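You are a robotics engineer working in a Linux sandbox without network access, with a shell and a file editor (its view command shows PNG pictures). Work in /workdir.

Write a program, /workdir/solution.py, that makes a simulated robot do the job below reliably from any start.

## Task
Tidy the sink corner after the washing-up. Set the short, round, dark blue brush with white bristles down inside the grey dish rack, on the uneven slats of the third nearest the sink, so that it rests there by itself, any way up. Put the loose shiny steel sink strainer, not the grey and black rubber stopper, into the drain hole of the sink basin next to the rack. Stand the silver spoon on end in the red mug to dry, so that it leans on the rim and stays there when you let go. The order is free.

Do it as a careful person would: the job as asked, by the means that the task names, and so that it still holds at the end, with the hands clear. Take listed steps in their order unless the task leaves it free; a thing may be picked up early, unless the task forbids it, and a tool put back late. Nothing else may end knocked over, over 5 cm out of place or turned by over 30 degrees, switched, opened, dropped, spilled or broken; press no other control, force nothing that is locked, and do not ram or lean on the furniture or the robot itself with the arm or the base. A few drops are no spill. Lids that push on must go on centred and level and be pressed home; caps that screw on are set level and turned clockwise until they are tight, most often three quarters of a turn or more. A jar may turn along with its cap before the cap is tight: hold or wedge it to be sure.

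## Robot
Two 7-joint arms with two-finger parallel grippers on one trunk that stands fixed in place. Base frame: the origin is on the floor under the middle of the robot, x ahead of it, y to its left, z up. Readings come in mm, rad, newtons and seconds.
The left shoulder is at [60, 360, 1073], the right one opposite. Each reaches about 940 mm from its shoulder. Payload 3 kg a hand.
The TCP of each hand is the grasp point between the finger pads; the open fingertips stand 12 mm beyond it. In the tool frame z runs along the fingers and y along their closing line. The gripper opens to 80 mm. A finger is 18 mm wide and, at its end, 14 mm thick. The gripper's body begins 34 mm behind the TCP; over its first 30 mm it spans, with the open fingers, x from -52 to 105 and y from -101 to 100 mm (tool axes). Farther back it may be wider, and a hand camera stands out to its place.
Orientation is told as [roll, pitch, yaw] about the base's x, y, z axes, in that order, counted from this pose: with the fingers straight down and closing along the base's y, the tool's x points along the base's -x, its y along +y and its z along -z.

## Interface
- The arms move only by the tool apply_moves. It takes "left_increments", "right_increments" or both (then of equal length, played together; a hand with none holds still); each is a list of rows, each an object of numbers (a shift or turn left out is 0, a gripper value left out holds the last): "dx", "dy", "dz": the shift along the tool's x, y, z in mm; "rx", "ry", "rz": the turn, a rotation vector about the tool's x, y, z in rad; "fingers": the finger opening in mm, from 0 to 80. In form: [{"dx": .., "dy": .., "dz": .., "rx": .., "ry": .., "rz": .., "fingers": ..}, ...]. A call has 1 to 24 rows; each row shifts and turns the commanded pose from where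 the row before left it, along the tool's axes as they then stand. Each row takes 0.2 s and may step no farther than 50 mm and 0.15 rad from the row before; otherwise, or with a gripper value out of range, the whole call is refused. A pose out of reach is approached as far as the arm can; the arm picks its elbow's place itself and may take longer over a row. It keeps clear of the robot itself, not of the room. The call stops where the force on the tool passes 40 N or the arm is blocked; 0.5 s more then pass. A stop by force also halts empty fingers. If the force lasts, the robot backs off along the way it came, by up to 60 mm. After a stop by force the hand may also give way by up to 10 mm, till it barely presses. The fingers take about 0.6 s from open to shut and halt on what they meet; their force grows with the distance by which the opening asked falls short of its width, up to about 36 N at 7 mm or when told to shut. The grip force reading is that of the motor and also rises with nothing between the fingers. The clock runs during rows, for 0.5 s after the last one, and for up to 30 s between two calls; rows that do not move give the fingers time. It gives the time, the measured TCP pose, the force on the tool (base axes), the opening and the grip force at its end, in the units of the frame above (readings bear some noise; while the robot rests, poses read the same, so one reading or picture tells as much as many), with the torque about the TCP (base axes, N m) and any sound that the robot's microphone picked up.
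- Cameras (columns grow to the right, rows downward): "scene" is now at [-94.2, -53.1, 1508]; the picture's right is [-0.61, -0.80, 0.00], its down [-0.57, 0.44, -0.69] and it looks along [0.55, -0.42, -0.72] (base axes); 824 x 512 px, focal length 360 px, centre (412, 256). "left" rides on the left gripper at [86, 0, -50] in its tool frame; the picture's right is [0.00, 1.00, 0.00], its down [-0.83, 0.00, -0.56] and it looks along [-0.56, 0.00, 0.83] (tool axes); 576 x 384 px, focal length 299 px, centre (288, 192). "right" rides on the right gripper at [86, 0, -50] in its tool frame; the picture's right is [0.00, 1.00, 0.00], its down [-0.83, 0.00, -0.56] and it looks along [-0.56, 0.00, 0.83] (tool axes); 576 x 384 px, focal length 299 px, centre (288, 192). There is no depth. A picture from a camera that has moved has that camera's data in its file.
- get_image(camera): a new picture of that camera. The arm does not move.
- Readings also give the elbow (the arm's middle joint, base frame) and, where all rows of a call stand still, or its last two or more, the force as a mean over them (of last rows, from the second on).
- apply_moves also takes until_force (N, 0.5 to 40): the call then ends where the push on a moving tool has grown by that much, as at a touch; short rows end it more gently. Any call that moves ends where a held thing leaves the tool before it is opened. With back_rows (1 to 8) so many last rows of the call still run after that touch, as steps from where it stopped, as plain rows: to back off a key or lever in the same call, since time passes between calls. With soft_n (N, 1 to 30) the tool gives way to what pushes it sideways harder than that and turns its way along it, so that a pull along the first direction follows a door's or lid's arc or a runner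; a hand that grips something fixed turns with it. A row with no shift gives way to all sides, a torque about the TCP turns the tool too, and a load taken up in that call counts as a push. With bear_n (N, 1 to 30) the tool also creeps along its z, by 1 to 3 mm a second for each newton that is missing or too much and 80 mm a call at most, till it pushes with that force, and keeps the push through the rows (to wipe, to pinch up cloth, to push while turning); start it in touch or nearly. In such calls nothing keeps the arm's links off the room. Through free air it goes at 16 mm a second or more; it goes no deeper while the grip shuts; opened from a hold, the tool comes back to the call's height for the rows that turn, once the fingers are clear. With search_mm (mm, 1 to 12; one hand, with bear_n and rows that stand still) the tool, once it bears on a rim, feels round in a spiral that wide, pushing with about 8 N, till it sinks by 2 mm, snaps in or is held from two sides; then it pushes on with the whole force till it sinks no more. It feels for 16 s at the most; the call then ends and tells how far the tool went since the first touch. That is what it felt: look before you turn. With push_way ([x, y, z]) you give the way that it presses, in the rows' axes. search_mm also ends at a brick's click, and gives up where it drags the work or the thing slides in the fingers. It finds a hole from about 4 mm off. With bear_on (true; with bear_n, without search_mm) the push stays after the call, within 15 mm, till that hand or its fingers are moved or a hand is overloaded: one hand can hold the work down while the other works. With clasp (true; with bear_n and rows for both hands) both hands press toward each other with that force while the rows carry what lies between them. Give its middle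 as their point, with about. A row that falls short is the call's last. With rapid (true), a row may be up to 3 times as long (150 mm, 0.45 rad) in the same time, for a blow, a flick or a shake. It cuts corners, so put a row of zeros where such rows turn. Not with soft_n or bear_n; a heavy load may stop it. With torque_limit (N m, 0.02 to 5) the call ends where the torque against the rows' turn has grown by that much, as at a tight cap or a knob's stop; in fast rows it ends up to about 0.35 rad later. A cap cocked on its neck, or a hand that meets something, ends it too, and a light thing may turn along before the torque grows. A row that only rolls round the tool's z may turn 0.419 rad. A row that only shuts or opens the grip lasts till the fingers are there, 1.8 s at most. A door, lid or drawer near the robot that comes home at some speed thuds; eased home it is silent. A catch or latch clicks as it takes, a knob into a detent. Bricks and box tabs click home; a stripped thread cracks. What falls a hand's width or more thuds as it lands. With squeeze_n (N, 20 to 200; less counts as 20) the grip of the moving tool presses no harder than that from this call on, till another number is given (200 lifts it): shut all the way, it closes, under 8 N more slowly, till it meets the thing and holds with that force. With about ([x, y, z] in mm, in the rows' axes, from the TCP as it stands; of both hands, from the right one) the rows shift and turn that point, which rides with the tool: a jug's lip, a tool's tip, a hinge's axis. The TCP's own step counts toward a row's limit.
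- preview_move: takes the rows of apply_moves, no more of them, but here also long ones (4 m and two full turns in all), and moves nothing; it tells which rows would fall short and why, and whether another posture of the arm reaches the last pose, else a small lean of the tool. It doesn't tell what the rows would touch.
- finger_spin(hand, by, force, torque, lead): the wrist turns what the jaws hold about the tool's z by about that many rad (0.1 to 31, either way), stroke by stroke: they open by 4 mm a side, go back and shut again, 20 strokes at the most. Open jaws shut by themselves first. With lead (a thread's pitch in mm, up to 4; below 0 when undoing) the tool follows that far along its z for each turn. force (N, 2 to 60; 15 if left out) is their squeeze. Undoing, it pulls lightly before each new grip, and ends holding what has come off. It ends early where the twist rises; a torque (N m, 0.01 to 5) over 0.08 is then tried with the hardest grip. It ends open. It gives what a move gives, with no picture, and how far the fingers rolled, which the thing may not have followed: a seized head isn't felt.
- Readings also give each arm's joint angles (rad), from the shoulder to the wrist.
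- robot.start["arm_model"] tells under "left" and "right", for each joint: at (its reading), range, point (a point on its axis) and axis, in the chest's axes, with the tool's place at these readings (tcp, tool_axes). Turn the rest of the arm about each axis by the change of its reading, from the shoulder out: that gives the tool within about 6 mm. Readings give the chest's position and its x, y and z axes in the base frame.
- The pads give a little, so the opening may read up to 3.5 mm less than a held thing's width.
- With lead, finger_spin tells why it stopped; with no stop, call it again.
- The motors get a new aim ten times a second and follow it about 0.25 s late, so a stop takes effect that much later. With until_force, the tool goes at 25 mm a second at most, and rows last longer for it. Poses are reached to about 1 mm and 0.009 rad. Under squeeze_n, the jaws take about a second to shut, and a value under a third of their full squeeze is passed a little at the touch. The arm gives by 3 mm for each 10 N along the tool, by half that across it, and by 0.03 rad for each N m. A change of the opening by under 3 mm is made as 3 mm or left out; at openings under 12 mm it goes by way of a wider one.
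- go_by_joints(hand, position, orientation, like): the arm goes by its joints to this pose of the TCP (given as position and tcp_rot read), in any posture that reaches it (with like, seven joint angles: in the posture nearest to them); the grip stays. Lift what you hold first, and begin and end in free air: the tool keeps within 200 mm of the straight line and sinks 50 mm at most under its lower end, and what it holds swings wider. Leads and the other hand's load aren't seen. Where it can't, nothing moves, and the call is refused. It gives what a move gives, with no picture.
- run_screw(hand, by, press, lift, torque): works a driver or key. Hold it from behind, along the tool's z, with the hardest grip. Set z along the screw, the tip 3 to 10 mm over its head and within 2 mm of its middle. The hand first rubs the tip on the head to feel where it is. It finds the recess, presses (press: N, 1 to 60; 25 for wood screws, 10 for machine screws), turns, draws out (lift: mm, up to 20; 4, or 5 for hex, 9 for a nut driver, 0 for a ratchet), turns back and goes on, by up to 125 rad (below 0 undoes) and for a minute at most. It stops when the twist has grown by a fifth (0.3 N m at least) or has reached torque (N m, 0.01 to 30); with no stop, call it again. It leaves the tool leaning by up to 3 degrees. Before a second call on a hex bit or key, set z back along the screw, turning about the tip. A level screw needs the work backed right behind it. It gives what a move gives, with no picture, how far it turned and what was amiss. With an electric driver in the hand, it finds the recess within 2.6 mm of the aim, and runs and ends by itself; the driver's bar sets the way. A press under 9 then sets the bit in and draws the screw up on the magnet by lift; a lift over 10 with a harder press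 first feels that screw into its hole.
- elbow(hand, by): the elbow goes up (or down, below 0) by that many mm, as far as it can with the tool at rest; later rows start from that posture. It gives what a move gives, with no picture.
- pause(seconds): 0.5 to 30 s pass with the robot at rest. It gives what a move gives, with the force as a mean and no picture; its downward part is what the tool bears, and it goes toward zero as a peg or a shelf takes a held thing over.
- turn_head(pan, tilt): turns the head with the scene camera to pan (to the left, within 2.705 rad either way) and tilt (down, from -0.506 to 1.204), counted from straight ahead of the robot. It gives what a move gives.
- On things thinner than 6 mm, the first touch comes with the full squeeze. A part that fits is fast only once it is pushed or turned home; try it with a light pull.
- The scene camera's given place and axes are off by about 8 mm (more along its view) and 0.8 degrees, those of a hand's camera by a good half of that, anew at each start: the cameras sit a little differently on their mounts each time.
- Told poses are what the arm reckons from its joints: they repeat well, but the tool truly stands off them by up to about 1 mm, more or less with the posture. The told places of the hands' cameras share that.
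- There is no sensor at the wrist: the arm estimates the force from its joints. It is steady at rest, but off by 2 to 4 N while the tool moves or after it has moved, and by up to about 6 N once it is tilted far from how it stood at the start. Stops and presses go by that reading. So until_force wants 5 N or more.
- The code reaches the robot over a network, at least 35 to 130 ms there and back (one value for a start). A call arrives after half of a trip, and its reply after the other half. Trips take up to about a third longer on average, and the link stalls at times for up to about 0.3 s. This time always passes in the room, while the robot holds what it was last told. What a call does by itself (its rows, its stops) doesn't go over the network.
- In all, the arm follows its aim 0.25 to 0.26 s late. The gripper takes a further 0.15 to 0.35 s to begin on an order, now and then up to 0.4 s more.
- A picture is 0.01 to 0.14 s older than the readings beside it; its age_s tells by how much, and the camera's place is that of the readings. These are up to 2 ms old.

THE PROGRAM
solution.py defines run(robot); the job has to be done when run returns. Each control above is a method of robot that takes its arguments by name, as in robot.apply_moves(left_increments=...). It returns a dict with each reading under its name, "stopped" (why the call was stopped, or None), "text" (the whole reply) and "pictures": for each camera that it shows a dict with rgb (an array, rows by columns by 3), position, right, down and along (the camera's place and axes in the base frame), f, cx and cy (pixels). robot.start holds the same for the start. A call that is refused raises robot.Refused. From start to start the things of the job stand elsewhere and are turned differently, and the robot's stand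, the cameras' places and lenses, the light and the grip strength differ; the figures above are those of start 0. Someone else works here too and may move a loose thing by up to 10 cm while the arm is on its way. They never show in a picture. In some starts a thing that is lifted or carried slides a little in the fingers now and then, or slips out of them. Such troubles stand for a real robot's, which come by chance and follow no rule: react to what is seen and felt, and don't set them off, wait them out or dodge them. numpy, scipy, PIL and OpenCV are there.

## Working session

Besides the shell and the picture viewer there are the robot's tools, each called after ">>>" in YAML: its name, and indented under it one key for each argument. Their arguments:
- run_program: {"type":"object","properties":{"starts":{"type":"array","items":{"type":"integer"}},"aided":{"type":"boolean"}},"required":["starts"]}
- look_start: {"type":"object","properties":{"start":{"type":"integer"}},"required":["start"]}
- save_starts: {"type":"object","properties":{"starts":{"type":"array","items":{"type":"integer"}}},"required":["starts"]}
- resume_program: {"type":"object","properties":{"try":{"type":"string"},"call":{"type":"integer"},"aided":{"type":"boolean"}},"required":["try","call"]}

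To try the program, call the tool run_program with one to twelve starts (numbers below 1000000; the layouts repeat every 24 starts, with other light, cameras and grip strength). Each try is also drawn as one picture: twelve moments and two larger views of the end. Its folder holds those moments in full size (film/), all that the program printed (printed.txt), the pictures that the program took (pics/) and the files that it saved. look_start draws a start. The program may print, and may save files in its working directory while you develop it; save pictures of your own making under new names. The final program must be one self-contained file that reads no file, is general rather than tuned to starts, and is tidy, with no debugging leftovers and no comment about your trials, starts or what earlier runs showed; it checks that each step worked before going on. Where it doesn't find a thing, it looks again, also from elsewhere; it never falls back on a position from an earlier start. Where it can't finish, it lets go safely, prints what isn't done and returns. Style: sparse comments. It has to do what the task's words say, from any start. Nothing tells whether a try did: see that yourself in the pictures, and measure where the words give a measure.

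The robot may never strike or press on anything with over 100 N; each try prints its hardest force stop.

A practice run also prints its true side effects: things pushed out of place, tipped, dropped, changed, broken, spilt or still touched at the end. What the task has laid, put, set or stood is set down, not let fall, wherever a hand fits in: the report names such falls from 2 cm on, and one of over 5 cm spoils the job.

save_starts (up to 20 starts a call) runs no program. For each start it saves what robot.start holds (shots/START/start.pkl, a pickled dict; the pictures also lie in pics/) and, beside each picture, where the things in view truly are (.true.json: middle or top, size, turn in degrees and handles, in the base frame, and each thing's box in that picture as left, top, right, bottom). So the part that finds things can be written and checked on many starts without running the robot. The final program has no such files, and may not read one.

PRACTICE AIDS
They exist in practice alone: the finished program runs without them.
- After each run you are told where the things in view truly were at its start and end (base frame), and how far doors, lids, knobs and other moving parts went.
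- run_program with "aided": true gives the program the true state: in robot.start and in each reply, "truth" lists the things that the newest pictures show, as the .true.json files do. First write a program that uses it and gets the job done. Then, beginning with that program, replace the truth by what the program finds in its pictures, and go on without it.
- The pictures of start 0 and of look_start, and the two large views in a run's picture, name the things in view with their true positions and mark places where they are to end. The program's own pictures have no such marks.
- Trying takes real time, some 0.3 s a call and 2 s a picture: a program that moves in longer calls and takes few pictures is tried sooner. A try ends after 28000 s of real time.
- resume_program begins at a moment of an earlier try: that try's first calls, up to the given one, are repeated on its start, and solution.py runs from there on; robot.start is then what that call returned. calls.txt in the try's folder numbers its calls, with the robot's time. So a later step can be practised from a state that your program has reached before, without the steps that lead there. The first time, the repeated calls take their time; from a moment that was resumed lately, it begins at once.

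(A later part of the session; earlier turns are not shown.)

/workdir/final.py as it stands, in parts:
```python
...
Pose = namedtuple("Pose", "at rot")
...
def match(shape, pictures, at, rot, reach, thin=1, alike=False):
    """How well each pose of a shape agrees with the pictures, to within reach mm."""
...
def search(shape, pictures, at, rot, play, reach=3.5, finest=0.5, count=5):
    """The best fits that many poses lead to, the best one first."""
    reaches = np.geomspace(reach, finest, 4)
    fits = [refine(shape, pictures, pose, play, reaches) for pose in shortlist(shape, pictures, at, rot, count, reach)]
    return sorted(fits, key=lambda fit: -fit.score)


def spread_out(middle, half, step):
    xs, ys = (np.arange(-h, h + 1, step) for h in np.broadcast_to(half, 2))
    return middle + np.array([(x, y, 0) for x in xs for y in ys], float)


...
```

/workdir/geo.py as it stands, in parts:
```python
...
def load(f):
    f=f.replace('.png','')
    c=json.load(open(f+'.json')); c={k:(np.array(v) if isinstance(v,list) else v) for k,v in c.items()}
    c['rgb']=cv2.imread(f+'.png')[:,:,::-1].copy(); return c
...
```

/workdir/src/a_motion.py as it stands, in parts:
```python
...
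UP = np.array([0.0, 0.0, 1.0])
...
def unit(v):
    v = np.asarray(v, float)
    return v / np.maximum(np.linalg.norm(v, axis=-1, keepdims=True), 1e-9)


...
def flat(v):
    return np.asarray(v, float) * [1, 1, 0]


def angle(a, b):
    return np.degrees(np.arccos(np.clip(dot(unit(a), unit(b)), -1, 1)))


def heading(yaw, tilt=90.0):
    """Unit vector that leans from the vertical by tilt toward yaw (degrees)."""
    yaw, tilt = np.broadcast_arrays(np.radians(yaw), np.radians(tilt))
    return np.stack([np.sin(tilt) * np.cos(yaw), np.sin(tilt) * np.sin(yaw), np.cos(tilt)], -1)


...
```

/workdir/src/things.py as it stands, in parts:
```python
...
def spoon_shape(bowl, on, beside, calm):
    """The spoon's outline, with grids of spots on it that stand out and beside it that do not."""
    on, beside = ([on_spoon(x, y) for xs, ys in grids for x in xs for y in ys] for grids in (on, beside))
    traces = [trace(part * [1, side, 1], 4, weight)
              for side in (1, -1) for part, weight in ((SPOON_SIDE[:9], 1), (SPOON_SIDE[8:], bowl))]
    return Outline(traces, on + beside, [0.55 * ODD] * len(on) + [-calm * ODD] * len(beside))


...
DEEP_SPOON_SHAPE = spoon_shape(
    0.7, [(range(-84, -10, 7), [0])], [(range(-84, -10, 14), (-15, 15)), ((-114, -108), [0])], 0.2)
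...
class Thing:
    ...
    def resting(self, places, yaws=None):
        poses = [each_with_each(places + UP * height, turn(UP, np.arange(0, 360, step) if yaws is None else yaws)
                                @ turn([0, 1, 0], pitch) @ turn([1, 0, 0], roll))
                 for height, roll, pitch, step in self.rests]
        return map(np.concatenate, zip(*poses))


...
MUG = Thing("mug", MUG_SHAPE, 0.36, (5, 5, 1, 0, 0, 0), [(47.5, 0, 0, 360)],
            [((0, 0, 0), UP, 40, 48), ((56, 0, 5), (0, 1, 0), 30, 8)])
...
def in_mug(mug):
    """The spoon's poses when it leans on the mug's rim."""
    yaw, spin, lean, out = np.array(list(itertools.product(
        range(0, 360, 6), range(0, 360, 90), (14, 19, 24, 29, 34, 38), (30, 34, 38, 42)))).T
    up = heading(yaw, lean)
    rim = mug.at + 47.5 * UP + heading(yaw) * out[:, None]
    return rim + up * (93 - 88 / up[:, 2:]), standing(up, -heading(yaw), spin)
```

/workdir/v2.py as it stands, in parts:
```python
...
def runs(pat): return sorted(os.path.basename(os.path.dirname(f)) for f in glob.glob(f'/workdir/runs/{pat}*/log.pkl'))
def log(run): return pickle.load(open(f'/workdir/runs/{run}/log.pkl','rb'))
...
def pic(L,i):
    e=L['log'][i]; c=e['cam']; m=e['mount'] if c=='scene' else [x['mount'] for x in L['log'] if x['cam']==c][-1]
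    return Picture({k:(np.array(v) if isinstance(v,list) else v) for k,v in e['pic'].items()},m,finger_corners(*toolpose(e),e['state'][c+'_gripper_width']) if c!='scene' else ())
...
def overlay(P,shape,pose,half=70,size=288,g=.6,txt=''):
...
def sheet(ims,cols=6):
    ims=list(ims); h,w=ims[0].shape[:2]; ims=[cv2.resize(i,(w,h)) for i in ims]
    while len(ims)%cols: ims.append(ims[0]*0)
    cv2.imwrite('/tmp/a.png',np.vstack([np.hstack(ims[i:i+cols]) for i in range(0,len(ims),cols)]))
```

```bash
cd /workdir && tail -n +301 src/d_job.py
```

```text
        self.body.grip(plan.arm, opening)
        with self.body.close_in(plan, 3 if thing is SPOON else None):
            self.confirm(thing)
            self.body.move(plan.arm, plan.poses[3:1:-1], 15)
            self.confirm(thing)
            yield

    def pick(self, thing, grasp):
        if grasp is None:
            raise Trouble(f"no way to take hold of the {thing.name}")
        body, arm = self.body, grasp.arm
        with self.approach(thing, grasp, thing.opening):
            p, rot = grasp.poses[0]
            body.move(arm, [grasp.poses[1], (p - 5 * UP * (thing is SPOON), rot)], 4, until_force=6)
            if np.linalg.norm(body.pose(arm)[0] - p) > 7:
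                raise Trouble(f"the hand met something on its way to the {thing.name}")
            if thing is SPOON:
                body.shift(arm, UP)
            width = body.grip(arm, 0, squeeze_n=thing.squeeze)
            if not thing.widths[0] < width < thing.widths[1]:
                body.grip(arm, thing.opening)
                raise Trouble(f"the fingers missed the {thing.name}")
            (p, rot), pose = body.pose(arm), self.places[thing]
            closing = np.array([0, 1, 0]) * np.copysign(1, rot[:, 1] @ pose.rot[:, 1])
            held = Pose((pose.at - p) @ rot * [1, 0, 1], square(rot.T @ pose.rot[:, 2], closing))
            self.hold(Load(thing, grasp, width, held))
            del self.room.things[thing]
            body.shift(arm, 12 * UP, step=10)
        self.check_load()

    def lower(self, plan, beyond=10):
        """Down a plan's chain till the load rests; gives how far short of the plan that was."""
        body = self.body
        (p, rot), (above, _) = plan.poses[:2]
        body.move(plan.arm, [plan.poses[1], (p + beyond * unit(p - above), rot)], 4, until_force=6)
        self.check_grip()
        return (body.pose(plan.arm)[0] - p)[2]

    def put(self, planner, settle, target_moved=lambda: False):
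        """Carry the load to its place, planning anew while it or its target shifts."""
        thing = self.load.thing
        for replans in range(3, -1, -1):
            if self.body.width(self.arm) < 0.6 * self.load.width:
                self.set_aside(None)
                raise Trouble(f"the {thing.name} has twisted between the fingers")
            plan = planner(self.body, self.arm, self.load.held)
            if plan is None:
                self.set_aside(None)
                raise Trouble(f"no way to set the {thing.name} down")
            with self.body.close_in(plan):
                if any([self.check_load() and replans, target_moved()]):
                    continue
                self.body.move(self.arm, plan.poses[3:1:-1], 15)
                if any([self.check_load() and replans, target_moved()]):
                    continue
                return settle(plan)
        raise Trouble(f"the place for the {thing.name} keeps shifting")

    def set_aside(self, plan, width=None):
        """Set the load down on the way, to be taken anew; without a plan, where it was picked up."""
        plan = plan or self.load.grasp
        with self.body.close_in(plan):
            self.check_grip()
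            self.body.move(self.arm, plan.poses[3:1:-1], 15)
            self.lower(plan)
            self.let_go(width)

    # ------------------------------------------------------------ the three steps; each tells whether it is done

    def brush(self):
        if not self.load:
            pose = self.find(BRUSH)
            x, y, z = pose.at - self.room.rack
            if abs(x) < 128 and -168 < y < -35 and z < SLATS_Z + 60:
                return True
            self.pick(BRUSH, brush_grasp(self.body, self.arm, pose))

        def settle(plan):
            if self.lower(plan) > 30:
                raise Trouble("the brush met something above the slats")
            self.let_go()

        self.put(brush_set_down, settle)
        return False

    def strainer(self):
        if not self.load:
            pose = self.find(STRAINER)
            if pose.at[2] < SEATED_Z + 6 and angle(pose.rot[:, 2], UP) < 9:
                return True
            self.pick(STRAINER, (strainer_grasp if pose.rot[2, 2] > -0.5 else pin_grasp)(self.body, self.arm, pose))
        slant = angle(self.load.held.rot[:, 2], -UP)
        if slant > 100:
            self.set_aside(strainer_tip_back(self.body, self.arm, self.load.held), 70)
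            return False
        seat = slant < 25

        def settle(plan):
            short = self.lower(plan)
            if short > 35:
                raise Trouble("the strainer met something above the drain")
            if seat and short > 12:
                self.feel_for_hole(plan)
            self.let_go()

        self.put(functools.partial(strainer_set_down, seat=seat), settle)
        return False

    def feel_for_hole(self, plan):
        """Dab the strainer's pin round about till it sinks into the hole of the drain."""
        body, arm = self.body, self.arm
        (p, rot), seat = body.pose(arm), plan.poses[0][0][2]
        for aside in np.vstack([3 * heading(np.arange(0, 360, 60)), 5.5 * heading(np.arange(15, 360, 30))]):
            body.move(arm, [(body.pose(arm)[0] + 6 * UP, rot), (p + aside + 5 * UP, rot)], 6)
            body.move(arm, [(flat(p + aside) + UP * (seat - 5), rot)], 2, until_force=5)
            if body.pose(arm)[0][2] < seat + 10:
                return

    def spoon(self):
        if not self.load:
            if self.spoon_tried and np.linalg.norm(flat(self.places[SPOON].at - self.places[MUG].at)) < 70:
                self.room.things[SPOON] = [(self.places[MUG].at + 80 * UP, UP, 95, 48)]
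            spoon = self.find(SPOON)
            if spoon.at[2] > MUG_FLOOR_Z + 60:
                return True
            mug = self.find(MUG)
            self.park()
            self.aim_head_at_mug()
            self.spoon_tried = True
            cost, grasp = self.best_spoon_grasp(spoon, mug)
            if cost > 15 + 10 * self.slides and self.slide(spoon, cost):
                return False
            self.pick(SPOON, grasp)

        def settle(plan):
            if self.lower(plan, 3) > 20:
                raise Trouble("the spoon met something above the floor of the mug")
            self.let_go()
            p, rot = self.body.pose(self.arm)
            self.body.move(self.arm, [(point, rot) for point in off_the_handle(p, rot)], 15)

        self.put(lambda *known: spoon_set_down(*known, self.places[MUG]), settle, self.mug_moved)
        return False

    def best_spoon_grasp(self, spoon, mug):
        """The grasp of either hand that serves best at the mug too, with the cost of both."""
        options = [(np.inf, None)]
        for arm, flip in itertools.product(self.body.arms.values(), (1, -1)):
            grasp = spoon_grasp(self.body, arm, spoon, flip)
            if grasp:
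                p, rot = grasp.poses[0]
                down = spoon_set_down(self.body, arm, Pose(rot.T @ (spoon.at - p), rot.T @ spoon.rot), mug)
                if down:
                    options.append((grasp.cost + down.cost, grasp))
        return min(options, key=lambda option: option[0])

    def slide(self, spoon, grasp_cost):
        """Slide the spoon to where there is more room, if that is worth it; tells whether it was."""
        body, cramped = self.body, cramp(self.room, Pose(spoon.at[None], spoon.rot[None]))[0]
        slides = [spoon_slide(body, arm, spoon) for arm in body.arms.values()]
        plan, stroke = min(filter(None, slides), key=lambda slide: slide[0].cost, default=(None, None))
        if plan is None or plan.cost > min(cramped, grasp_cost - 5):
            return False
        self.slides += 1
        with self.approach(SPOON, plan, 0):
            p, rot = plan.poses[0]
            body.move(plan.arm, plan.poses[1:2], 4, until_force=6)
            body.move(plan.arm, [(p - 9 * UP, rot)], 2, until_force=6)
            start = body.pose(plan.arm)[0]
            if np.linalg.norm(start - p) > 14:
                raise Trouble("the hand met something on its way to the spoon")
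            body.move(plan.arm, [(point + start - p, axes) for point, axes in stroke], 12, bear_n=6)
            end, axes = body.pose(plan.arm)
            self.note(SPOON, Pose(end + axes @ rot.T @ (spoon.at - start), axes @ rot.T @ spoon.rot))
            body.shift(plan.arm, 100 * UP, step=15)
        return True

    def mug_seen_by_head(self, picture):
        places = spread_out(self.places[MUG].at - UP * MUG.rests[0][0], 132, 6)
        return search(MUG.shape, [picture], *MUG.resting(places), MUG.play, 5, 1.5, 3)[0]

    def aim_head_at_mug(self):
        """Turn the head to the mug and line its camera up with the hand's measure."""
        mug = self.places[MUG]
        self.eyes.mounts.pop("scene", None)
        picture = self.eyes.glance(mug.at)
        error = mug.at - self.mug_seen_by_head(picture).at
        if np.linalg.norm(error) > 40:
            raise Trouble("the mug is not where it was")
        self.eyes.mounts["scene"] = np.r_[error @ picture.told, 0, 0, 0]

    def mug_moved(self):
        mug, fit = self.places[MUG], self.mug_seen_by_head(self.eyes.picture("scene"))
        moved = fit.score > 1.3 * MUG.sure and np.linalg.norm(flat(fit.at - mug.at)) > 8
        if moved:
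            self.note(MUG, Pose(flat(fit.at) + UP * mug.at[2], mug.rot))
        return moved

    def attempt(self, step):
        """Repeat a step till it is seen to be done."""
        patience = 10
        while patience > 0:
            try:
                self.check_grip()
                if step():
                    return True
                patience -= 1
            except MISHAPS as trouble:
                print(f"{step.__name__}: {trouble}")
                patience -= 5 if isinstance(trouble, NotFound) else 1
        if self.load:
            with contextlib.suppress(Trouble):
                self.set_aside(None)
        return False


def run(robot):
    job = Job(robot)
    left = {job.brush: "the brush is not in the rack", job.strainer: "the strainer is not in the drain",
            job.spoon: "the spoon is not in the mug"}
    try:
        job.survey()
        for step in list(left):
            if not job.load and job.attempt(step):
                del left[step]
        job.park()
    except MISHAPS as trouble:
        print(trouble)
    print("Not done: " + "; ".join(left.values()) + "." if left else "Done.")
```

```bash
cd /workdir && cat devlog.py | head -150; cat runs/042_start144/printed.txt | head -30; grep -n "28[0-9]\." runs/042_start144/calls.txt | head -20
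```

```text
# ---- development logging
import pickle,time,traceback
np.set_printoptions(suppress=True,precision=1,linewidth=170)
LOG=[]; HOPS=[]; TR={}; J=[]; OUT=open('dev.txt','w')
def say(*a): print(f"{J[0].body.state['t']:.0f}" if J else '',*a,file=OUT,flush=True)
NAMES={'brush':'palm brush','strainer':'basket strainer','spoon':'spoon','mug':'mug','stopper':'disposer stopper'}
def true(th):
    name=NAMES[th.name]
    if name not in TR: return None
    t=TR[name]; C=np.array(t['centre'])
    if name=='palm brush':
        a=heading(t['yaw']-90) if 60<t['tilt']<120 else UP*(-1 if t['tilt']<60 else 1)
        bt=TR.get('brush soap button')
        if bt and 40<np.linalg.norm(C-bt['centre'])<55: a=unit(C-bt['centre'])
        return Pose(C,aim(UP,a))
    if name=='basket strainer': return Pose(C,aim(UP,unit(np.array(t['handles'][0])-C)))
    if name=='mug': return Pose(C-18.5*heading(t['yaw']),turn(UP,t['yaw']))
    if name=='spoon':
        x=unit(C-t['handles'][0]); return Pose(C,aim(np.array([1.,0,0]),x))
    return Pose(C,np.eye(3))
def err(th,p):
    T=true(th)
    if T is None: return ''
    k=0 if th in (SPOON,MUG) else 2
    return f"err {p.at-T.at} {angle(p.rot[:,k],T.rot[:,k]):.0f}d"
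def wrap(owner,name,after):
    f=getattr(owner,name) if not isinstance(owner,dict) else owner[name]
    def g(*a,**k):
        t=time.process_time()
        try: r=f(*a,**k)
        except Trouble as e:
            if name in('call','confirm','check_grip','route','move'): say('TROUBLE',name,str(e)[:160],'w',J[0].arm and J[0].body.width(J[0].arm))
            raise
        after(r,time.process_time()-t,*a,**k); return r
    g.__name__=name
    if isinstance(owner,dict): owner[name]=g
    else: setattr(owner,name,g)
def truth(r):
    if 'truth' in r: TR.update({t['name']+('' if 'centre' in t else '_top'):t for t in r['truth']})
def a_call(r,t,s,control,**k):
    truth(r)
    if control=='go_by_joints':
        q=np.array(r[k['hand']+'_joint angles']); HOPS.append((s.state['t'],k['like'],q))
        if np.abs(q-k['like']).max()>0.15 and abs(q[1])>.2 or np.abs(q-k['like'])[[1,3,4,5,6]].max()>.14: say('DEVIATES',np.round(k['like'],2).tolist(),np.round(q-k['like'],2).tolist())
    if 'leant' in r.get('text',''): say('LEANT',[l for l in r['text'].splitlines() if 'leant' in l])
    if r.get('stopped') and ('until_force' not in k or 'limit' in r['stopped']): say('stopped',control,r['stopped'][:150])
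wrap(Body,'call',a_call)
def a_pic(r,t,s,cam):
    st=[f.name for f in traceback.extract_stack() if f.name not in('g','picture','view','views','run','attempt','<module>','_run')][-4:]
    r.index=len(LOG)
    LOG.append(dict(tag=' '.join(st[:-1]),cam=cam,pic=r.data,mount=s.mounts.get(cam,np.zeros(6)),known=dict(TR),state={k:v for k,v in s.body.state.items() if k.startswith(('left_','right_','t')) and k not in('truth','text')},load=J[0].load and (J[0].load.thing.name,tuple(J[0].load.held)),places={t.name:tuple(p[:2]) for t,p in J[0].places.items()},drain=J[0].room and J[0].room.drain))
wrap(Eyes,'picture',a_pic)
wrap(Eyes,'calibrate',lambda r,t,s,arm:say('mount',arm.side,len(r),s.mounts[arm.side]))
wrap(Job,'find_kitchen',lambda r,t,s:say('kitchen',s.room.drain))
def a_search(r,t,shape,P,*a,**k):
    for n in ('KITCHEN','DRAIN','RACK'):
        if shape is globals()[n+'_SHAPE']: say(n,[p.index for p in P],r[0].at,round(r[0].score,2),[round(float(f.score),2) for f in r if np.linalg.norm(f.at-r[0].at)>(40 if n[0]=='K' else 8)][:1],f'{t:.1f}s')
wrap(globals(),'search',a_search)
wrap(Job,'seek',lambda r,t,s,th,P,m,h:say('seek',th.name,[p.index for p in P],(r.at-s.room.drain).round(),'tilt',angle(r.rot[:,2],UP).round(),round(r.score,2),err(th,r),f'{t:.1f}s'))
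def a_refine(r,t,shape,P,pose,spread,reaches,*a):
    if tuple(reaches)==(1.5,.8): say('  confirm',P[0].index,round(r.score,2),np.linalg.norm(r.at-pose.at).round(1))
wrap(globals(),'refine',a_refine)
for n in ('confirm','check_grip'): wrap(Job,n,lambda *a,**k:0)
def a_move(r,t,s,arm,poses,step=30,**k):
    r=bool(s.state['stopped'])
    if 'bear_n' in k or step==2: say('  move',k,s.pose(arm)[0]-poses[-1][0],s.state[arm.side+'_wrist_force'],s.state['stopped'] and s.state['stopped'][:70])
    if not len(poses): return
    p,R=s.pose(arm); a=np.degrees(Rotation.from_matrix(R.T@poses[-1][1]).magnitude()); d=p-poses[-1][0]
    if (not r and (np.linalg.norm(d)>3 or a>2)) or (r and (np.linalg.norm(d[:2])>6 or a>3)): say('  STRAYS',r,d,round(a,1),np.round(s.joints(arm),2).tolist())
wrap(Body,'move',a_move)
def a_route(r,t,s,arm,goal):
    if r[1].min()<15 or t>3: say('  ROUTE',r[1][[0,-1]],r[1].min().round(),f'{t:.1f}s')
wrap(Body,'route',a_route)
for n in ('brush_grasp','brush_set_down','strainer_grasp','strainer_set_down','spoon_grasp','spoon_set_down','pin_grasp','strainer_tip_back'):
    wrap(globals(),n,lambda r,t,b,arm,*a,n=n,**k:say(' ',n,arm.side[0],*((r.x[:4],'gap',round(r.gap,1),'cost',round(r.cost,1)) if r else ['NONE']),k or ''))
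wrap(globals(),'spoon_slide',lambda r,t,b,arm,*a:say('  spoon_slide',arm.side[0],*((r[0].x,'gap',round(r[0].gap,1),'cost',round(r[0].cost,1)) if r else ['NONE'])))
wrap(Job,'slide',lambda r,t,s,spoon,c:say('  SLID' if r else '  no slide',np.round(c),s.places[SPOON].at-s.room.drain,err(SPOON,s.places[SPOON])))
def a_load(r,t,s):
    th,h=s.load.thing,s.load.held; p,R=s.body.pose(s.arm); say('  load',len(LOG)-1,'CHANGED' if r else '',h.at,'w',s.body.width(s.arm),err(th,Pose(p+R@h.at,R@h.rot)) if th.loose else '')
wrap(Job,'check_load',a_load)
wrap(Job,'lower',lambda r,t,s,*a:say('  lowered',round(r,1),'w',s.body.width(s.arm)))
wrap(Job,'feel_for_hole',lambda r,t,s,plan:say('  FELT',s.body.pose(s.arm)[0]-plan.poses[0][0]))
wrap(Job,'mug_seen_by_head',lambda r,t,s,P:say('  head',P.index,r.at-s.places[MUG].at,round(r.score,2)))
_init=Job.__init__
def init(s,robot):
    if 'scene' not in robot.start.get('pictures',{}): robot.start['pictures']=robot.get_image(camera='scene')['pictures']
    _init(s,robot); J[:]=[s]; truth(robot.start)
Job.__init__=init
_run=run
def run(robot):
    try: _run(robot)
    finally:
        say('end'); pickle.dump(dict(log=LOG,hops=HOPS,D=J[0].room and J[0].room.drain),open('log.pkl','wb'))
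Done.
165:165 283.4 s apply_moves
166:166 284.2 s apply_moves
167:167 285.8 s apply_moves
168:168 286.7 s apply_moves
169:169 287.9 s apply_moves
170:170 287.9 s get_image
```

```bash
cd /workdir && cat rep.py; sed -n 1,60p t25.py
```

```text
import sys,glob,re
for f in sorted(glob.glob(f'/workdir/runs/{sys.argv[1]}*/dev.txt')):
    n=k0=0; print("==",f.split('/')[-2])
    for l in open(f):
        w=l.split()
        keep=any(k in l for k in("TROUBLE","stopped go",'CHANGED','ROUTE','DEVIATES' if sys.argv[1]>'029' else 'xx','LEANT','FELT','STRAYS','SLID','no slide','stopped','NONE'))
        m=re.search(r'err \[(.*?)\] (\d+)d',l)
        if m:
            e=[float(x) for x in m.group(1).split()]
            if 'seek' in l and len(re.search(r'\[(.*?)\]',l).group(1).split())==2 and (max(map(abs,e))>3.2 or int(m.group(2))>6): keep=True
            if 'load' in l and (max(map(abs,e))>4 or int(m.group(2))>6): keep=True
        m=re.search(r'cost ([\d.]+)',l)
        if m and float(m.group(1))>25 and 'spoon' not in l: keep=True
        m=re.search(r'lowered (\S+)',l)
        if m and abs(float(m.group(1)))>5: keep=True
        n+=keep and "seek" in l
        if 'NONE' in l: k0=globals().get('k0',0)+1; keep=k0<5
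        if keep and ("seek" not in l or n<5): print(l.rstrip().replace("; the commanded pose is now the measured one","")[:150])
exec(open('/workdir/v2.py').read())
import types
def mkbody(start,L,i):
    st=pickle.load(open(f'/workdir/shots/{start%24}/start.pkl','rb'))
    rb=types.SimpleNamespace(start=st)
    b=Body(rb); b.state.update(L['log'][i]['state'])
    b.room=Room(L['D'])
    T={t.name:t for t in (BRUSH,STRAINER,SPOON,MUG,STOPPER)}
    pl={T[n]:Pose(*p) for n,p in L['log'][i]['places'].items()}
    for t,p in pl.items(): b.room.things[t]=t.solids(p)
    return b,pl
if __name__=='__main__':
    L=log('019_start56'); b,pl=mkbody(56,L,38)
    sp=pl[SPOON]; print(sp.at-b.room.drain,sp.rot, pl[MUG].at-b.room.drain, pl[MUG].rot[:,0])
    arm=b.arms['right']
    ahead=unit(flat(sp.rot[:,0]))
    for tilt in (0,10,20,32,42):
        side=np.cross(UP,ahead); along=turn(side,-tilt)@np.cross(side,ahead); rot=square(along,side*-1)
        low=np.abs(rot[2])@[9,22,12]; p=flat(sp.at+ahead*-32-8*along)+UP*(910+low+1)
        own=np.vstack([HAND_BALLS,FINGER_BALLS+[0,12,0,0]])
        c=p+own[:,:3]@rot.T
        g=b.room.gap(c,[SPOON])-own[:,3]
        print(tilt,along,rot[:,0],g.round(0))
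```

```bash
cd /workdir && cut -c1-170 runs/042_start150/dev.txt | sed -n 1,32p; echo; cut -c1-170 runs/042_start143/dev.txt | tail -42
```

```text
7 KITCHEN [0, 1] [ 507.1 -503.8  917. ] 0.64 [0.47] 1.3s
7 kitchen [ 507.1 -503.8    0. ]
10 seek mug [2] [-182.  381.  957.] tilt 0.0 0.79 err [ 3.3 -6.9  0.3] 163d 0.6s
22 mount right 3 [-0.7  0.2 -4.9 -0.1  3.1  4.2]
22 seek spoon [3, 4, 5] [-233.  554.  918.] tilt 0.0 0.6 err [ 1.3 -0.7 -1.2] 2d 5.7s
40 DRAIN [6, 7] [ 510.1 -498.6  744.7] 0.48 [0.09] 0.6s
50 RACK [8, 9] [616.5 -36.8 940.9] 0.45 [0.39] 1.0s
61 seek stopper [10, 11] [233. 172. 931.] tilt 1.0 0.74 err [ 1.3 -0.6  1.2] 1d 1.0s
61 seek brush [10, 11] [257.  48. 958.] tilt 90.0 0.76 err [ 0.6  0.4 -0.3] 1d 2.2s
61 seek strainer [10, 11] [262. -46. 952.] tilt 45.0 0.38 err [0.8 0.5 0.7] 2d 1.2s
74 seek brush [12, 13] [259.  48. 956.] tilt 90.0 0.72 err [ 1.8  0.5 -1.7] 1d 1.8s
74   brush_grasp r [23.5 -1.  -0.8  0.5] gap 6.7 cost 4.6 
84   confirm 14 0.84 1.5
85   confirm 15 0.67 1.2
103 seek brush [16, 17] [259.  48. 957.] tilt 90.0 0.71 err [ 1.9  0.3 -0.8] 1d 1.2s
103   brush_grasp r [26.1 16.8  0.6 -1.3] gap 8.1 cost 4.0 
109   confirm 18 0.77 1.6
110   confirm 19 0.68 1.2
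119   load 19  [8.8 0.  8.6] w 57.0 
119   brush_set_down r [  -0.5 -165.5    0.7   -0.7] gap 24.7 cost 1.3 
126   load 19  [8.8 0.  8.6] w 57.0 
127   load 19  [8.8 0.  8.6] w 57.0 
131   lowered 0.1 w 57.0
139 seek brush [20, 21] [ 99. 362. 970.] tilt 90.0 0.69 err [ 1.   1.5 -0.7] 0d 1.1s
149 seek strainer [22, 23] [263. -47. 951.] tilt 44.0 0.37 err [ 1.8 -1.  -0.1] 1d 1.9s
149   strainer_grasp r [-49.4  70.    0.1  -0.4] gap 8.8 cost 6.4 
158   confirm 24 0.37 1.9
160   confirm 25 0.36 1.1
166   load 26  [19.  -0.  11.6] w 14.4 err [ 1.6 -0.6 -0.9] 2d
166   strainer_set_down r [104.2  20.1   0.3  -0.5] gap 11.1 cost 1.2 {'seat': np.False_}
183   load 27  [19.  -0.  11.6] w 14.4 err [-1.1  1.1 -0.6] 2d
185   load 28  [19.  -0.  11.6] w 14.4 err [-1.2  1.4 -0.5] 2d

262   spoon_set_down r [ -74.7 -175.8   20.9] gap 11.5 cost 3.4 
262   spoon_grasp r [-31.8  31.6  -0.1] gap 8.3 cost 1.5 
262   spoon_set_down r [124.   -0.3  22. ] gap 23.5 cost 1.1 
262   spoon_grasp l [-23.2  13.1   0. ] gap 7.1 cost 15.7 
262   spoon_set_down l [-159.9 -174.2   20.9] gap 11.7 cost 3.0 
262   spoon_grasp l [-32.   31.4   0. ] gap 8.5 cost 0.6 
262   spoon_set_down l [ 0.6  0.4 22. ] gap 23.6 cost 0.9 
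276   confirm 42 0.51 1.4
278   confirm 43 0.46 0.8
287   load 44  [27.8  0.  25.6] w 9.5 err [-1.  -0.6  0.2] 1d
287   spoon_set_down l [-12.2   0.1  22. ] gap 23.6 cost 0.6 
295   load 45 CHANGED [30.5 -0.1 23. ] w 9.5 err [-4.5  0.2 -0.6] 4d
295   head 46 [-0.7 -0.3  1. ] 0.79
295   spoon_set_down l [-16.4  -2.4  22. ] gap 22.9 cost 0.1 
300   load 47  [30.5 -0.1 23. ] w 9.5 err [-4.3 -0.3 -0.8] 4d
300   head 48 [-0.2 -0.4 -0.2] 0.76
303   load 49  [30.5 -0.1 23. ] w 9.5 err [-4.6 -0.1 -0.3] 4d
303   head 50 [-2.5  0.8 -0.9] 0.53
308   lowered 0.5 w 9.5
324 seek mug [51, 52] [-165.  289.  958.] tilt 0.0 0.46 err [-0.5  0.1  0.5] 0d 0.5s
324 seek spoon [51, 52] [-141.  283.  990.] tilt 131.0 0.34 err [-2.4  0.9 -1.6] 7d 2.8s
336 seek mug [51, 52, 53, 54] [-165.  289.  958.] tilt 0.0 0.46 err [-0.8  0.1  0.8] 0d 0.8s
336 seek spoon [51, 52, 53, 54] [-139.  282.  991.] tilt 54.0 0.35 err [-0.4  0.5 -0.9] 2d 4.7s
351 seek mug [53, 54, 55, 56] [-165.  289.  958.] tilt 0.0 0.42 err [-0.6  0.2  1. ] 0d 0.5s
351 seek spoon [53, 54, 55, 56] [-139.  282.  991.] tilt 54.0 0.33 err [ 0.   0.3 -0.7] 2d 4.0s
363 seek mug [55, 56, 57, 58] [-165.  289.  957.] tilt 0.0 0.42 err [-0.3  0.1  0.1] 0d 0.7s
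363 seek spoon [55, 56, 57, 58] [-215.  148.  922.] tilt 32.0 0.34 err [ -76.7 -133.9  -69.6] 105d 3.6s
371 seek mug [59, 60] [-165.  288.  956.] tilt 0.0 0.59 err [-0.5 -0.5 -0.8] 0d 0.4s
371 seek spoon [59, 60] [-134.  280.  989.] tilt 59.0 0.42 err [ 4.6 -1.7 -3. ] 2d 4.5s
384 seek mug [61, 62] [-165.  289.  956.] tilt 0.0 0.52 err [-0.9  0.2 -0.5] 0d 0.3s
384 seek spoon [61, 62] [-139.  284.  993.] tilt 54.0 0.38 err [-0.6  2.2  1.5] 1d 2.4s
396 seek mug [61, 62, 63, 64] [-165.  289.  957.] tilt 0.0 0.5 err [-0.7  0.2 -0.4] 0d 0.5s
396 seek spoon [61, 62, 63, 64] [-139.  282.  993.] tilt 54.0 0.33 err [-0.   0.8  0.9] 2d 4.2s
406 seek mug [63, 64, 65, 66] [-165.  289.  957.] tilt 0.0 0.47 err [-0.4  0.2  0.1] 0d 0.5s
406 seek spoon [63, 64, 65, 66] [-140.  282.  994.] tilt 55.0 0.31 err [-0.9 -0.1  1.7] 2d 3.6s
415 seek mug [67, 68] [-164.  289.  955.] tilt 0.0 0.59 err [ 0.6 -0.2 -1.7] 0d 0.4s
415 seek spoon [67, 68] [-182.  258.  988.] tilt 80.0 0.36 err [-43.2 -23.5  -3.6] 53d 3.2s
428 seek mug [69, 70] [-165.  289.  958.] tilt 0.0 0.43 err [-0.6  0.2  0.9] 0d 0.2s
428 seek spoon [69, 70] [-140.  283.  992.] tilt 54.0 0.39 err [-1.   1.  -0.1] 2d 2.0s
438 seek mug [69, 70, 71, 72] [-165.  289.  957.] tilt 0.0 0.43 err [-0.8 -0.2  0.4] 0d 0.7s
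438 seek spoon [69, 70, 71, 72] [-140.  282.  992.] tilt 54.0 0.4 err [-1.3  0.8 -0.2] 1d 4.5s
449 end
```

```bash
cd /workdir && cat v2.py; cat t59.py | head -50
```

```text
import sys,pickle,time,glob,os
for f in ('a_motion','b_vision','things','c_job','d_job'): exec(open(f'/workdir/src/{f}.py').read())
np.set_printoptions(suppress=True,precision=1,linewidth=170)
def runs(pat): return sorted(os.path.basename(os.path.dirname(f)) for f in glob.glob(f'/workdir/runs/{pat}*/log.pkl'))
def log(run): return pickle.load(open(f'/workdir/runs/{run}/log.pkl','rb'))
def toolpose(e):
    s=e['state']; c=e['cam']; return np.array(s[c+'_position']),Rotation.from_euler('xyz',s[c+'_tcp_rot']).as_matrix()@TOOL_DOWN
def pic(L,i):
    e=L['log'][i]; c=e['cam']; m=e['mount'] if c=='scene' else [x['mount'] for x in L['log'] if x['cam']==c][-1]
    return Picture({k:(np.array(v) if isinstance(v,list) else v) for k,v in e['pic'].items()},m,finger_corners(*toolpose(e),e['state'][c+'_gripper_width']) if c!='scene' else ())
def tagged(L,w): return [i for i,e in enumerate(L['log']) if w in e['tag']]
def draw(P,shape=None,pose=None,scale=1.,g=.7,txt=''):
    rgb=np.asarray(P.data['rgb']); im=cv2.resize((255*np.clip(rgb[:,:,::-1]/np.percentile(rgb,99.5),0,1)**g).astype(np.uint8),None,fx=scale,fy=scale,interpolation=cv2.INTER_CUBIC if scale>1 else cv2.INTER_AREA)
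    if shape:
        for _,f,look in shape.seen(P.eye,pose[0][None],pose[1][None],True):
            for p in P.project(pose[0]+look.points@f[0].T)*scale:
                if np.abs(p).max()<5000: cv2.circle(im,(int(p[0]),int(p[1])),1,(0,255,0),-1)
    cv2.putText(im,txt,(3,12),0,.45,(0,255,255),1); return im
def overlay(P,shape,pose,half=70,size=288,g=.6,txt=''):
    pose=Pose(*pose[:2]); uv=P.project(pose.at); z=(pose.at-P.eye)@P.axes[:,2]; s=size/(2*half*P.f/max(z,60))
    M=np.array([[-s,0,size/2+s*(uv[0]-.5)],[0,-s,size/2+s*(uv[1]-.5)]])
    rgb=np.asarray(P.data['rgb']); im=cv2.warpAffine((255*np.clip(rgb[:,:,::-1]/np.percentile(rgb,99),0,1)**g).astype(np.uint8),M,(size,size),flags=cv2.INTER_CUBIC)
    for _,f,look in shape.seen(P.eye,pose.at[None],pose.rot[None],True) if shape else ():
        for p in (P.project(pose.at+look.points@f[0].T)-.5)@M[:,:2].T+M[:,2]:
            if 0<=p[0]<size-1 and 0<=p[1]<size-1: im[int(round(p[1])),int(round(p[0]))]=(0,255,0)
    cv2.putText(im,txt,(3,12),0,.4,(0,255,255),1)
    return im
def sheet(ims,cols=6):
    ims=list(ims); h,w=ims[0].shape[:2]; ims=[cv2.resize(i,(w,h)) for i in ims]
    while len(ims)%cols: ims.append(ims[0]*0)
    cv2.imwrite('/tmp/a.png',np.vstack([np.hstack(ims[i:i+cols]) for i in range(0,len(ims),cols)]))
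exec(open('t25.py').read().split("if __name__")[0])
import re
def around(fit,z):
    yaw=np.degrees(np.arctan2(fit.rot[1,0],fit.rot[0,0]))
    rots=np.concatenate([turn(UP,yaw+np.array([-2.,0,2]))@turn([0,1,0],p)@turn([1,0,0],r) for h,r,p,s in SPOON.rests])
    return each_with_each(spread_out(flat(fit.at)+UP*z,14,2),rots)
R=[]
rr=runs(sys.argv[1])
for r in rr:
    L=log(r)
    for l in open(f'runs/{r}/dev.txt'):
        m=re.match(r'\d+ seek spoon \[(\d+), (\d+)\]',l)
        if not m: continue
        ii=[int(v) for v in m.groups()]; e=L['log'][ii[1]]
        if 'spoon' not in e['known'] or 'inspect' not in e['tag']: continue
        t=e['known']['spoon']; C=np.array(t['centre'])
        if C[2]>930: continue
        x=unit(C-t['handles'][0]); P=[pic(L,i) for i in ii]
        if not all(p.shows(C) for p in P): continue
        places=spread_out(flat(C)+UP*910+np.r_[rng.uniform(-3,3,2),0],60,6)
        a=search(SPOON.shape,P,*SPOON.resting(places),SPOON.play)[0]
        t0=time.time()
        b=max([a]+search(SPOON.shape,P,*around(a,919),np.multiply(SPOON.play,.5),1.5,count=8),key=lambda f:f.score)
        row=[(f.score,np.linalg.norm((f.at-C)[:2]),angle(f.rot[:,2],UP)) for f in (a,b)]
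        R.append(row)
        if row[0][2]>90 or row[1][2]>90 or max(row[0][1],row[1][1])>3.5: print(r,ii,np.round(row,2).tolist(),round(time.time()-t0,1),flush=True)
R=np.array(R); np.set_printoptions(precision=2); print(len(R),R.mean(0),(R[:,:,2]>90).mean(0),(R[:,:,0]<.44).mean(0),np.percentile(R[:,:,1],[50,90,100],axis=0))
```

```bash
cd /workdir && cat > /tmp/x.py <<'E'
exec(open('t25.py').read().split("if __name__")[0])
L=log('042_start143'); ims=[]
for i in (51,52,53,54,55,56,57,58,67,68,69,70):
    P=pic(L,i); t=L['log'][i]['known']['spoon']; C=np.array(t['centre'])
    ims.append(overlay(P,None,Pose(C,np.eye(3)),half=130,size=300,txt=str(i)))
sheet(ims,4)
E
python /tmp/x.py
```

```text
(no output)
```

View /tmp/a.png

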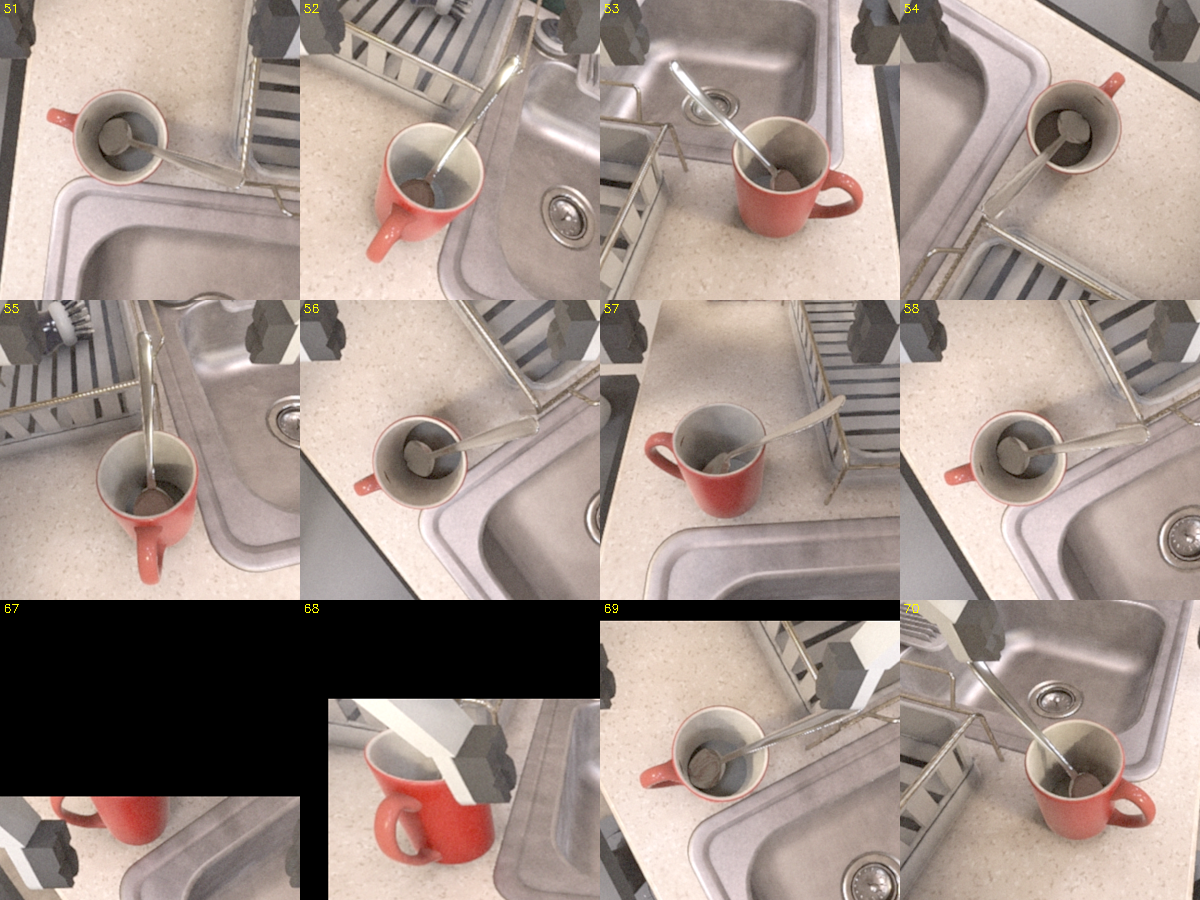

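```bash
cd /workdir && cat > t60.py <<'E'
exec(open('t25.py').read().split("if __name__")[0])
import re
# collect picture pairs of the mug, with and without the spoon
out=[]
for r in runs('03[4-9]')+runs('04'):
    try: L=log(r)
    except Exception: continue
    n=0
    for l in open(f'runs/{r}/dev.txt'):
        m=re.match(r'\d+ seek mug \[([\d, ]+)\] \[(.*?)\] tilt \S+ (\S+)',l)
        if not m: continue
        ii=[int(v) for v in m.group(1).split(',')]
        if len(ii) not in (2,4) or float(m.group(3))<.36: continue
        e=L['log'][ii[-1]]
        if 'spoon' not in e['known'] or 'mug' not in e['known'] or 'inspect' not in e['tag']: continue
        t=e['known']['spoon']; C=np.array(t['centre']); mg=e['known']['mug']
        M=np.array(mg['centre'])-18.5*heading(mg['yaw'])
        out.append(dict(run=r,ii=ii,C=C,x=unit(C-t['handles'][0]),M=M))
pickle.dump(out,open('/tmp/mugs.pkl','wb'))
print(len(out),sum(o['C'][2]>975 for o in out),sum(len(o['ii'])==4 for o in out))
E
python t60.py; ls runs | tail -50 | tr '\n' ' '
```

```text
207 48 24
032_start107 032_start110 032_start111 033_start100 033_start101 033_start102 033_start107 033_start110 033_start119 034_start103 034_start104 034_start109 034_start110 034_start120 034_start121 034_start122 034_start123 034_start124 034_start125 034_start126 034_start127 035_start123 036_start100 036_start112 036_start113 036_start115 036_start116 036_start123 037_start116 038_start123 039_start116 040_start123 041_start128 041_start129 041_start130 041_start131 041_start133 041_start135 042_start140 042_start141 042_start142 042_start143 042_start144 042_start145 042_start146 042_start147 042_start148 042_start149 042_start150 042_start158 
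```

```bash
cd /workdir && cat > t61.py <<'E'
exec(open('t25.py').read().split("if __name__")[0])
O=pickle.load(open('/tmp/mugs.pkl','rb'))
pos=[o for o in O if o['C'][2]>975]; neg=[o for o in O if o['C'][2]<940 and len(o['ii'])==2][::2]
V={'now':DEEP_SPOON_SHAPE,
   'edge':spoon_shape(0.7,[],[],0),
   'edge1.5':spoon_shape(1.5,[],[],0),
   'onlyon':spoon_shape(0.7,[(range(-84,-10,7),[0])],[],0)}
part=int(sys.argv[1]); res=[]; cur=None
for o in sorted(pos+neg,key=lambda o:o['run'])[part::2]:
    if o['run']!=cur: L=log(o['run']); cur=o['run']
    P=[pic(L,i) for i in o['ii']]
    mug=search(MUG.shape,P,*MUG.resting(spread_out(flat(o['M'])+UP*910,6,3)),MUG.play,count=1)[0]
    row={}
    for k,s in V.items():
        f=search(s,P,*in_mug(mug),(3,3,3,20,5,5),2.5,.7,8)[0]
        row[k]=(f.score,np.linalg.norm(f.at-o['C']),angle(f.rot[:,0],o['x']))
    res.append((o['run'],o['ii'],o['C'][2]>975,row))
pickle.dump(res,open(f'/tmp/r{part}.pkl','wb'))
E
cat > t62.py <<'E'
import pickle,numpy as np
np.set_printoptions(precision=2,suppress=True,linewidth=200)
R=pickle.load(open('/tmp/r0.pkl','rb'))+pickle.load(open('/tmp/r1.pkl','rb'))
for k in R[0][3]:
    print(k)
    for n in (2,4):
        a=np.array([r[3][k] for r in R if r[2] and len(r[1])==n]); print('  pos',n,len(a),np.sort(a[:,0])[:10],'med',np.median(a[:,0]).round(2),'bad',a[a[:,1]>8][:,:2].tolist())
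    a=np.array([r[3][k] for r in R if not r[2]]); print('  neg',len(a),np.sort(a[:,0])[::-1][:10],'med',np.median(a[:,0]).round(2))
E
export OMP_NUM_THREADS=1; time (python t61.py 0 & python t61.py 1; wait); python t62.py
```

```text
now
  pos 2 33 [0.34 0.38 0.39 0.4  0.42 0.43 0.43 0.43 0.43 0.44] med 0.49 bad []
  pos 4 15 [0.31 0.33 0.33 0.33 0.35 0.39 0.39 0.4  0.41 0.42] med 0.4 bad []
  neg 75 [0.49 0.47 0.46 0.44 0.43 0.42 0.41 0.4  0.4  0.4 ] med 0.34
edge
  pos 2 33 [0.24 0.28 0.29 0.29 0.29 0.3  0.3  0.3  0.3  0.32] med 0.35 bad []
  pos 4 15 [0.23 0.24 0.25 0.26 0.27 0.27 0.28 0.28 0.29 0.3 ] med 0.28 bad []
  neg 75 [0.35 0.31 0.3  0.28 0.28 0.27 0.27 0.27 0.26 0.25] med 0.21
edge1.5
  pos 2 33 [0.25 0.27 0.3  0.3  0.3  0.3  0.31 0.31 0.31 0.33] med 0.35 bad []
  pos 4 15 [0.24 0.25 0.25 0.26 0.26 0.28 0.28 0.28 0.29 0.29] med 0.28 bad []
  neg 75 [0.37 0.37 0.37 0.35 0.3  0.29 0.29 0.29 0.27 0.26] med 0.21
onlyon
  pos 2 33 [0.67 0.69 0.7  0.72 0.74 0.74 0.75 0.76 0.77 0.77] med 0.83 bad [[0.7743086979170565, 18.65662971048874], [0.744120290963208, 60.34978052046066], [0.8495101663400205, 9.033874368691546], [0.7504602179953429, 16.7431422896923], [0.6679230969038848, 24.162746377671667]]
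  pos 4 15 [0.61 0.62 0.64 0.65 0.65 0.67 0.68 0.69 0.69 0.72] med 0.69 bad [[0.6877935112095657, 9.025167479645715]]
  neg 75 [0.93 0.87 0.81 0.81 0.8  0.79 0.78 0.77 0.77 0.76] med 0.69
real	1m40.277s
user	3m5.857s
sys	0m2.488s
```

```bash
cd /workdir && cat > /tmp/x.py <<'E'
exec(open('t25.py').read().split("if __name__")[0])
R=pickle.load(open('/tmp/r0.pkl','rb'))+pickle.load(open('/tmp/r1.pkl','rb'))
O={(o['run'],tuple(o['ii'])):o for o in pickle.load(open('/tmp/mugs.pkl','rb'))}
neg=sorted([r for r in R if not r[2]],key=lambda r:-r[3]['now'][0])[:6]
pos=sorted([r for r in R if r[2] and len(r[1])==2],key=lambda r:r[3]['now'][0])[1:5]
ims=[]
for r in neg+pos:
    L=log(r[0]); P=[pic(L,i) for i in r[1]]; o=O[r[0],tuple(r[1])]
    mug=search(MUG.shape,P,*MUG.resting(spread_out(flat(o['M'])+UP*910,6,3)),MUG.play,count=1)[0]
    f=search(DEEP_SPOON_SHAPE,P,*in_mug(mug),(3,3,3,20,5,5),2.5,.7,8)[0]
    for p in P: ims.append(overlay(p,DEEP_SPOON_SHAPE,f,half=110,size=300,txt=f'{r[0]} {f.score:.2f}'))
sheet(ims,4)
E
python /tmp/x.py
```

```text
(no output)
```

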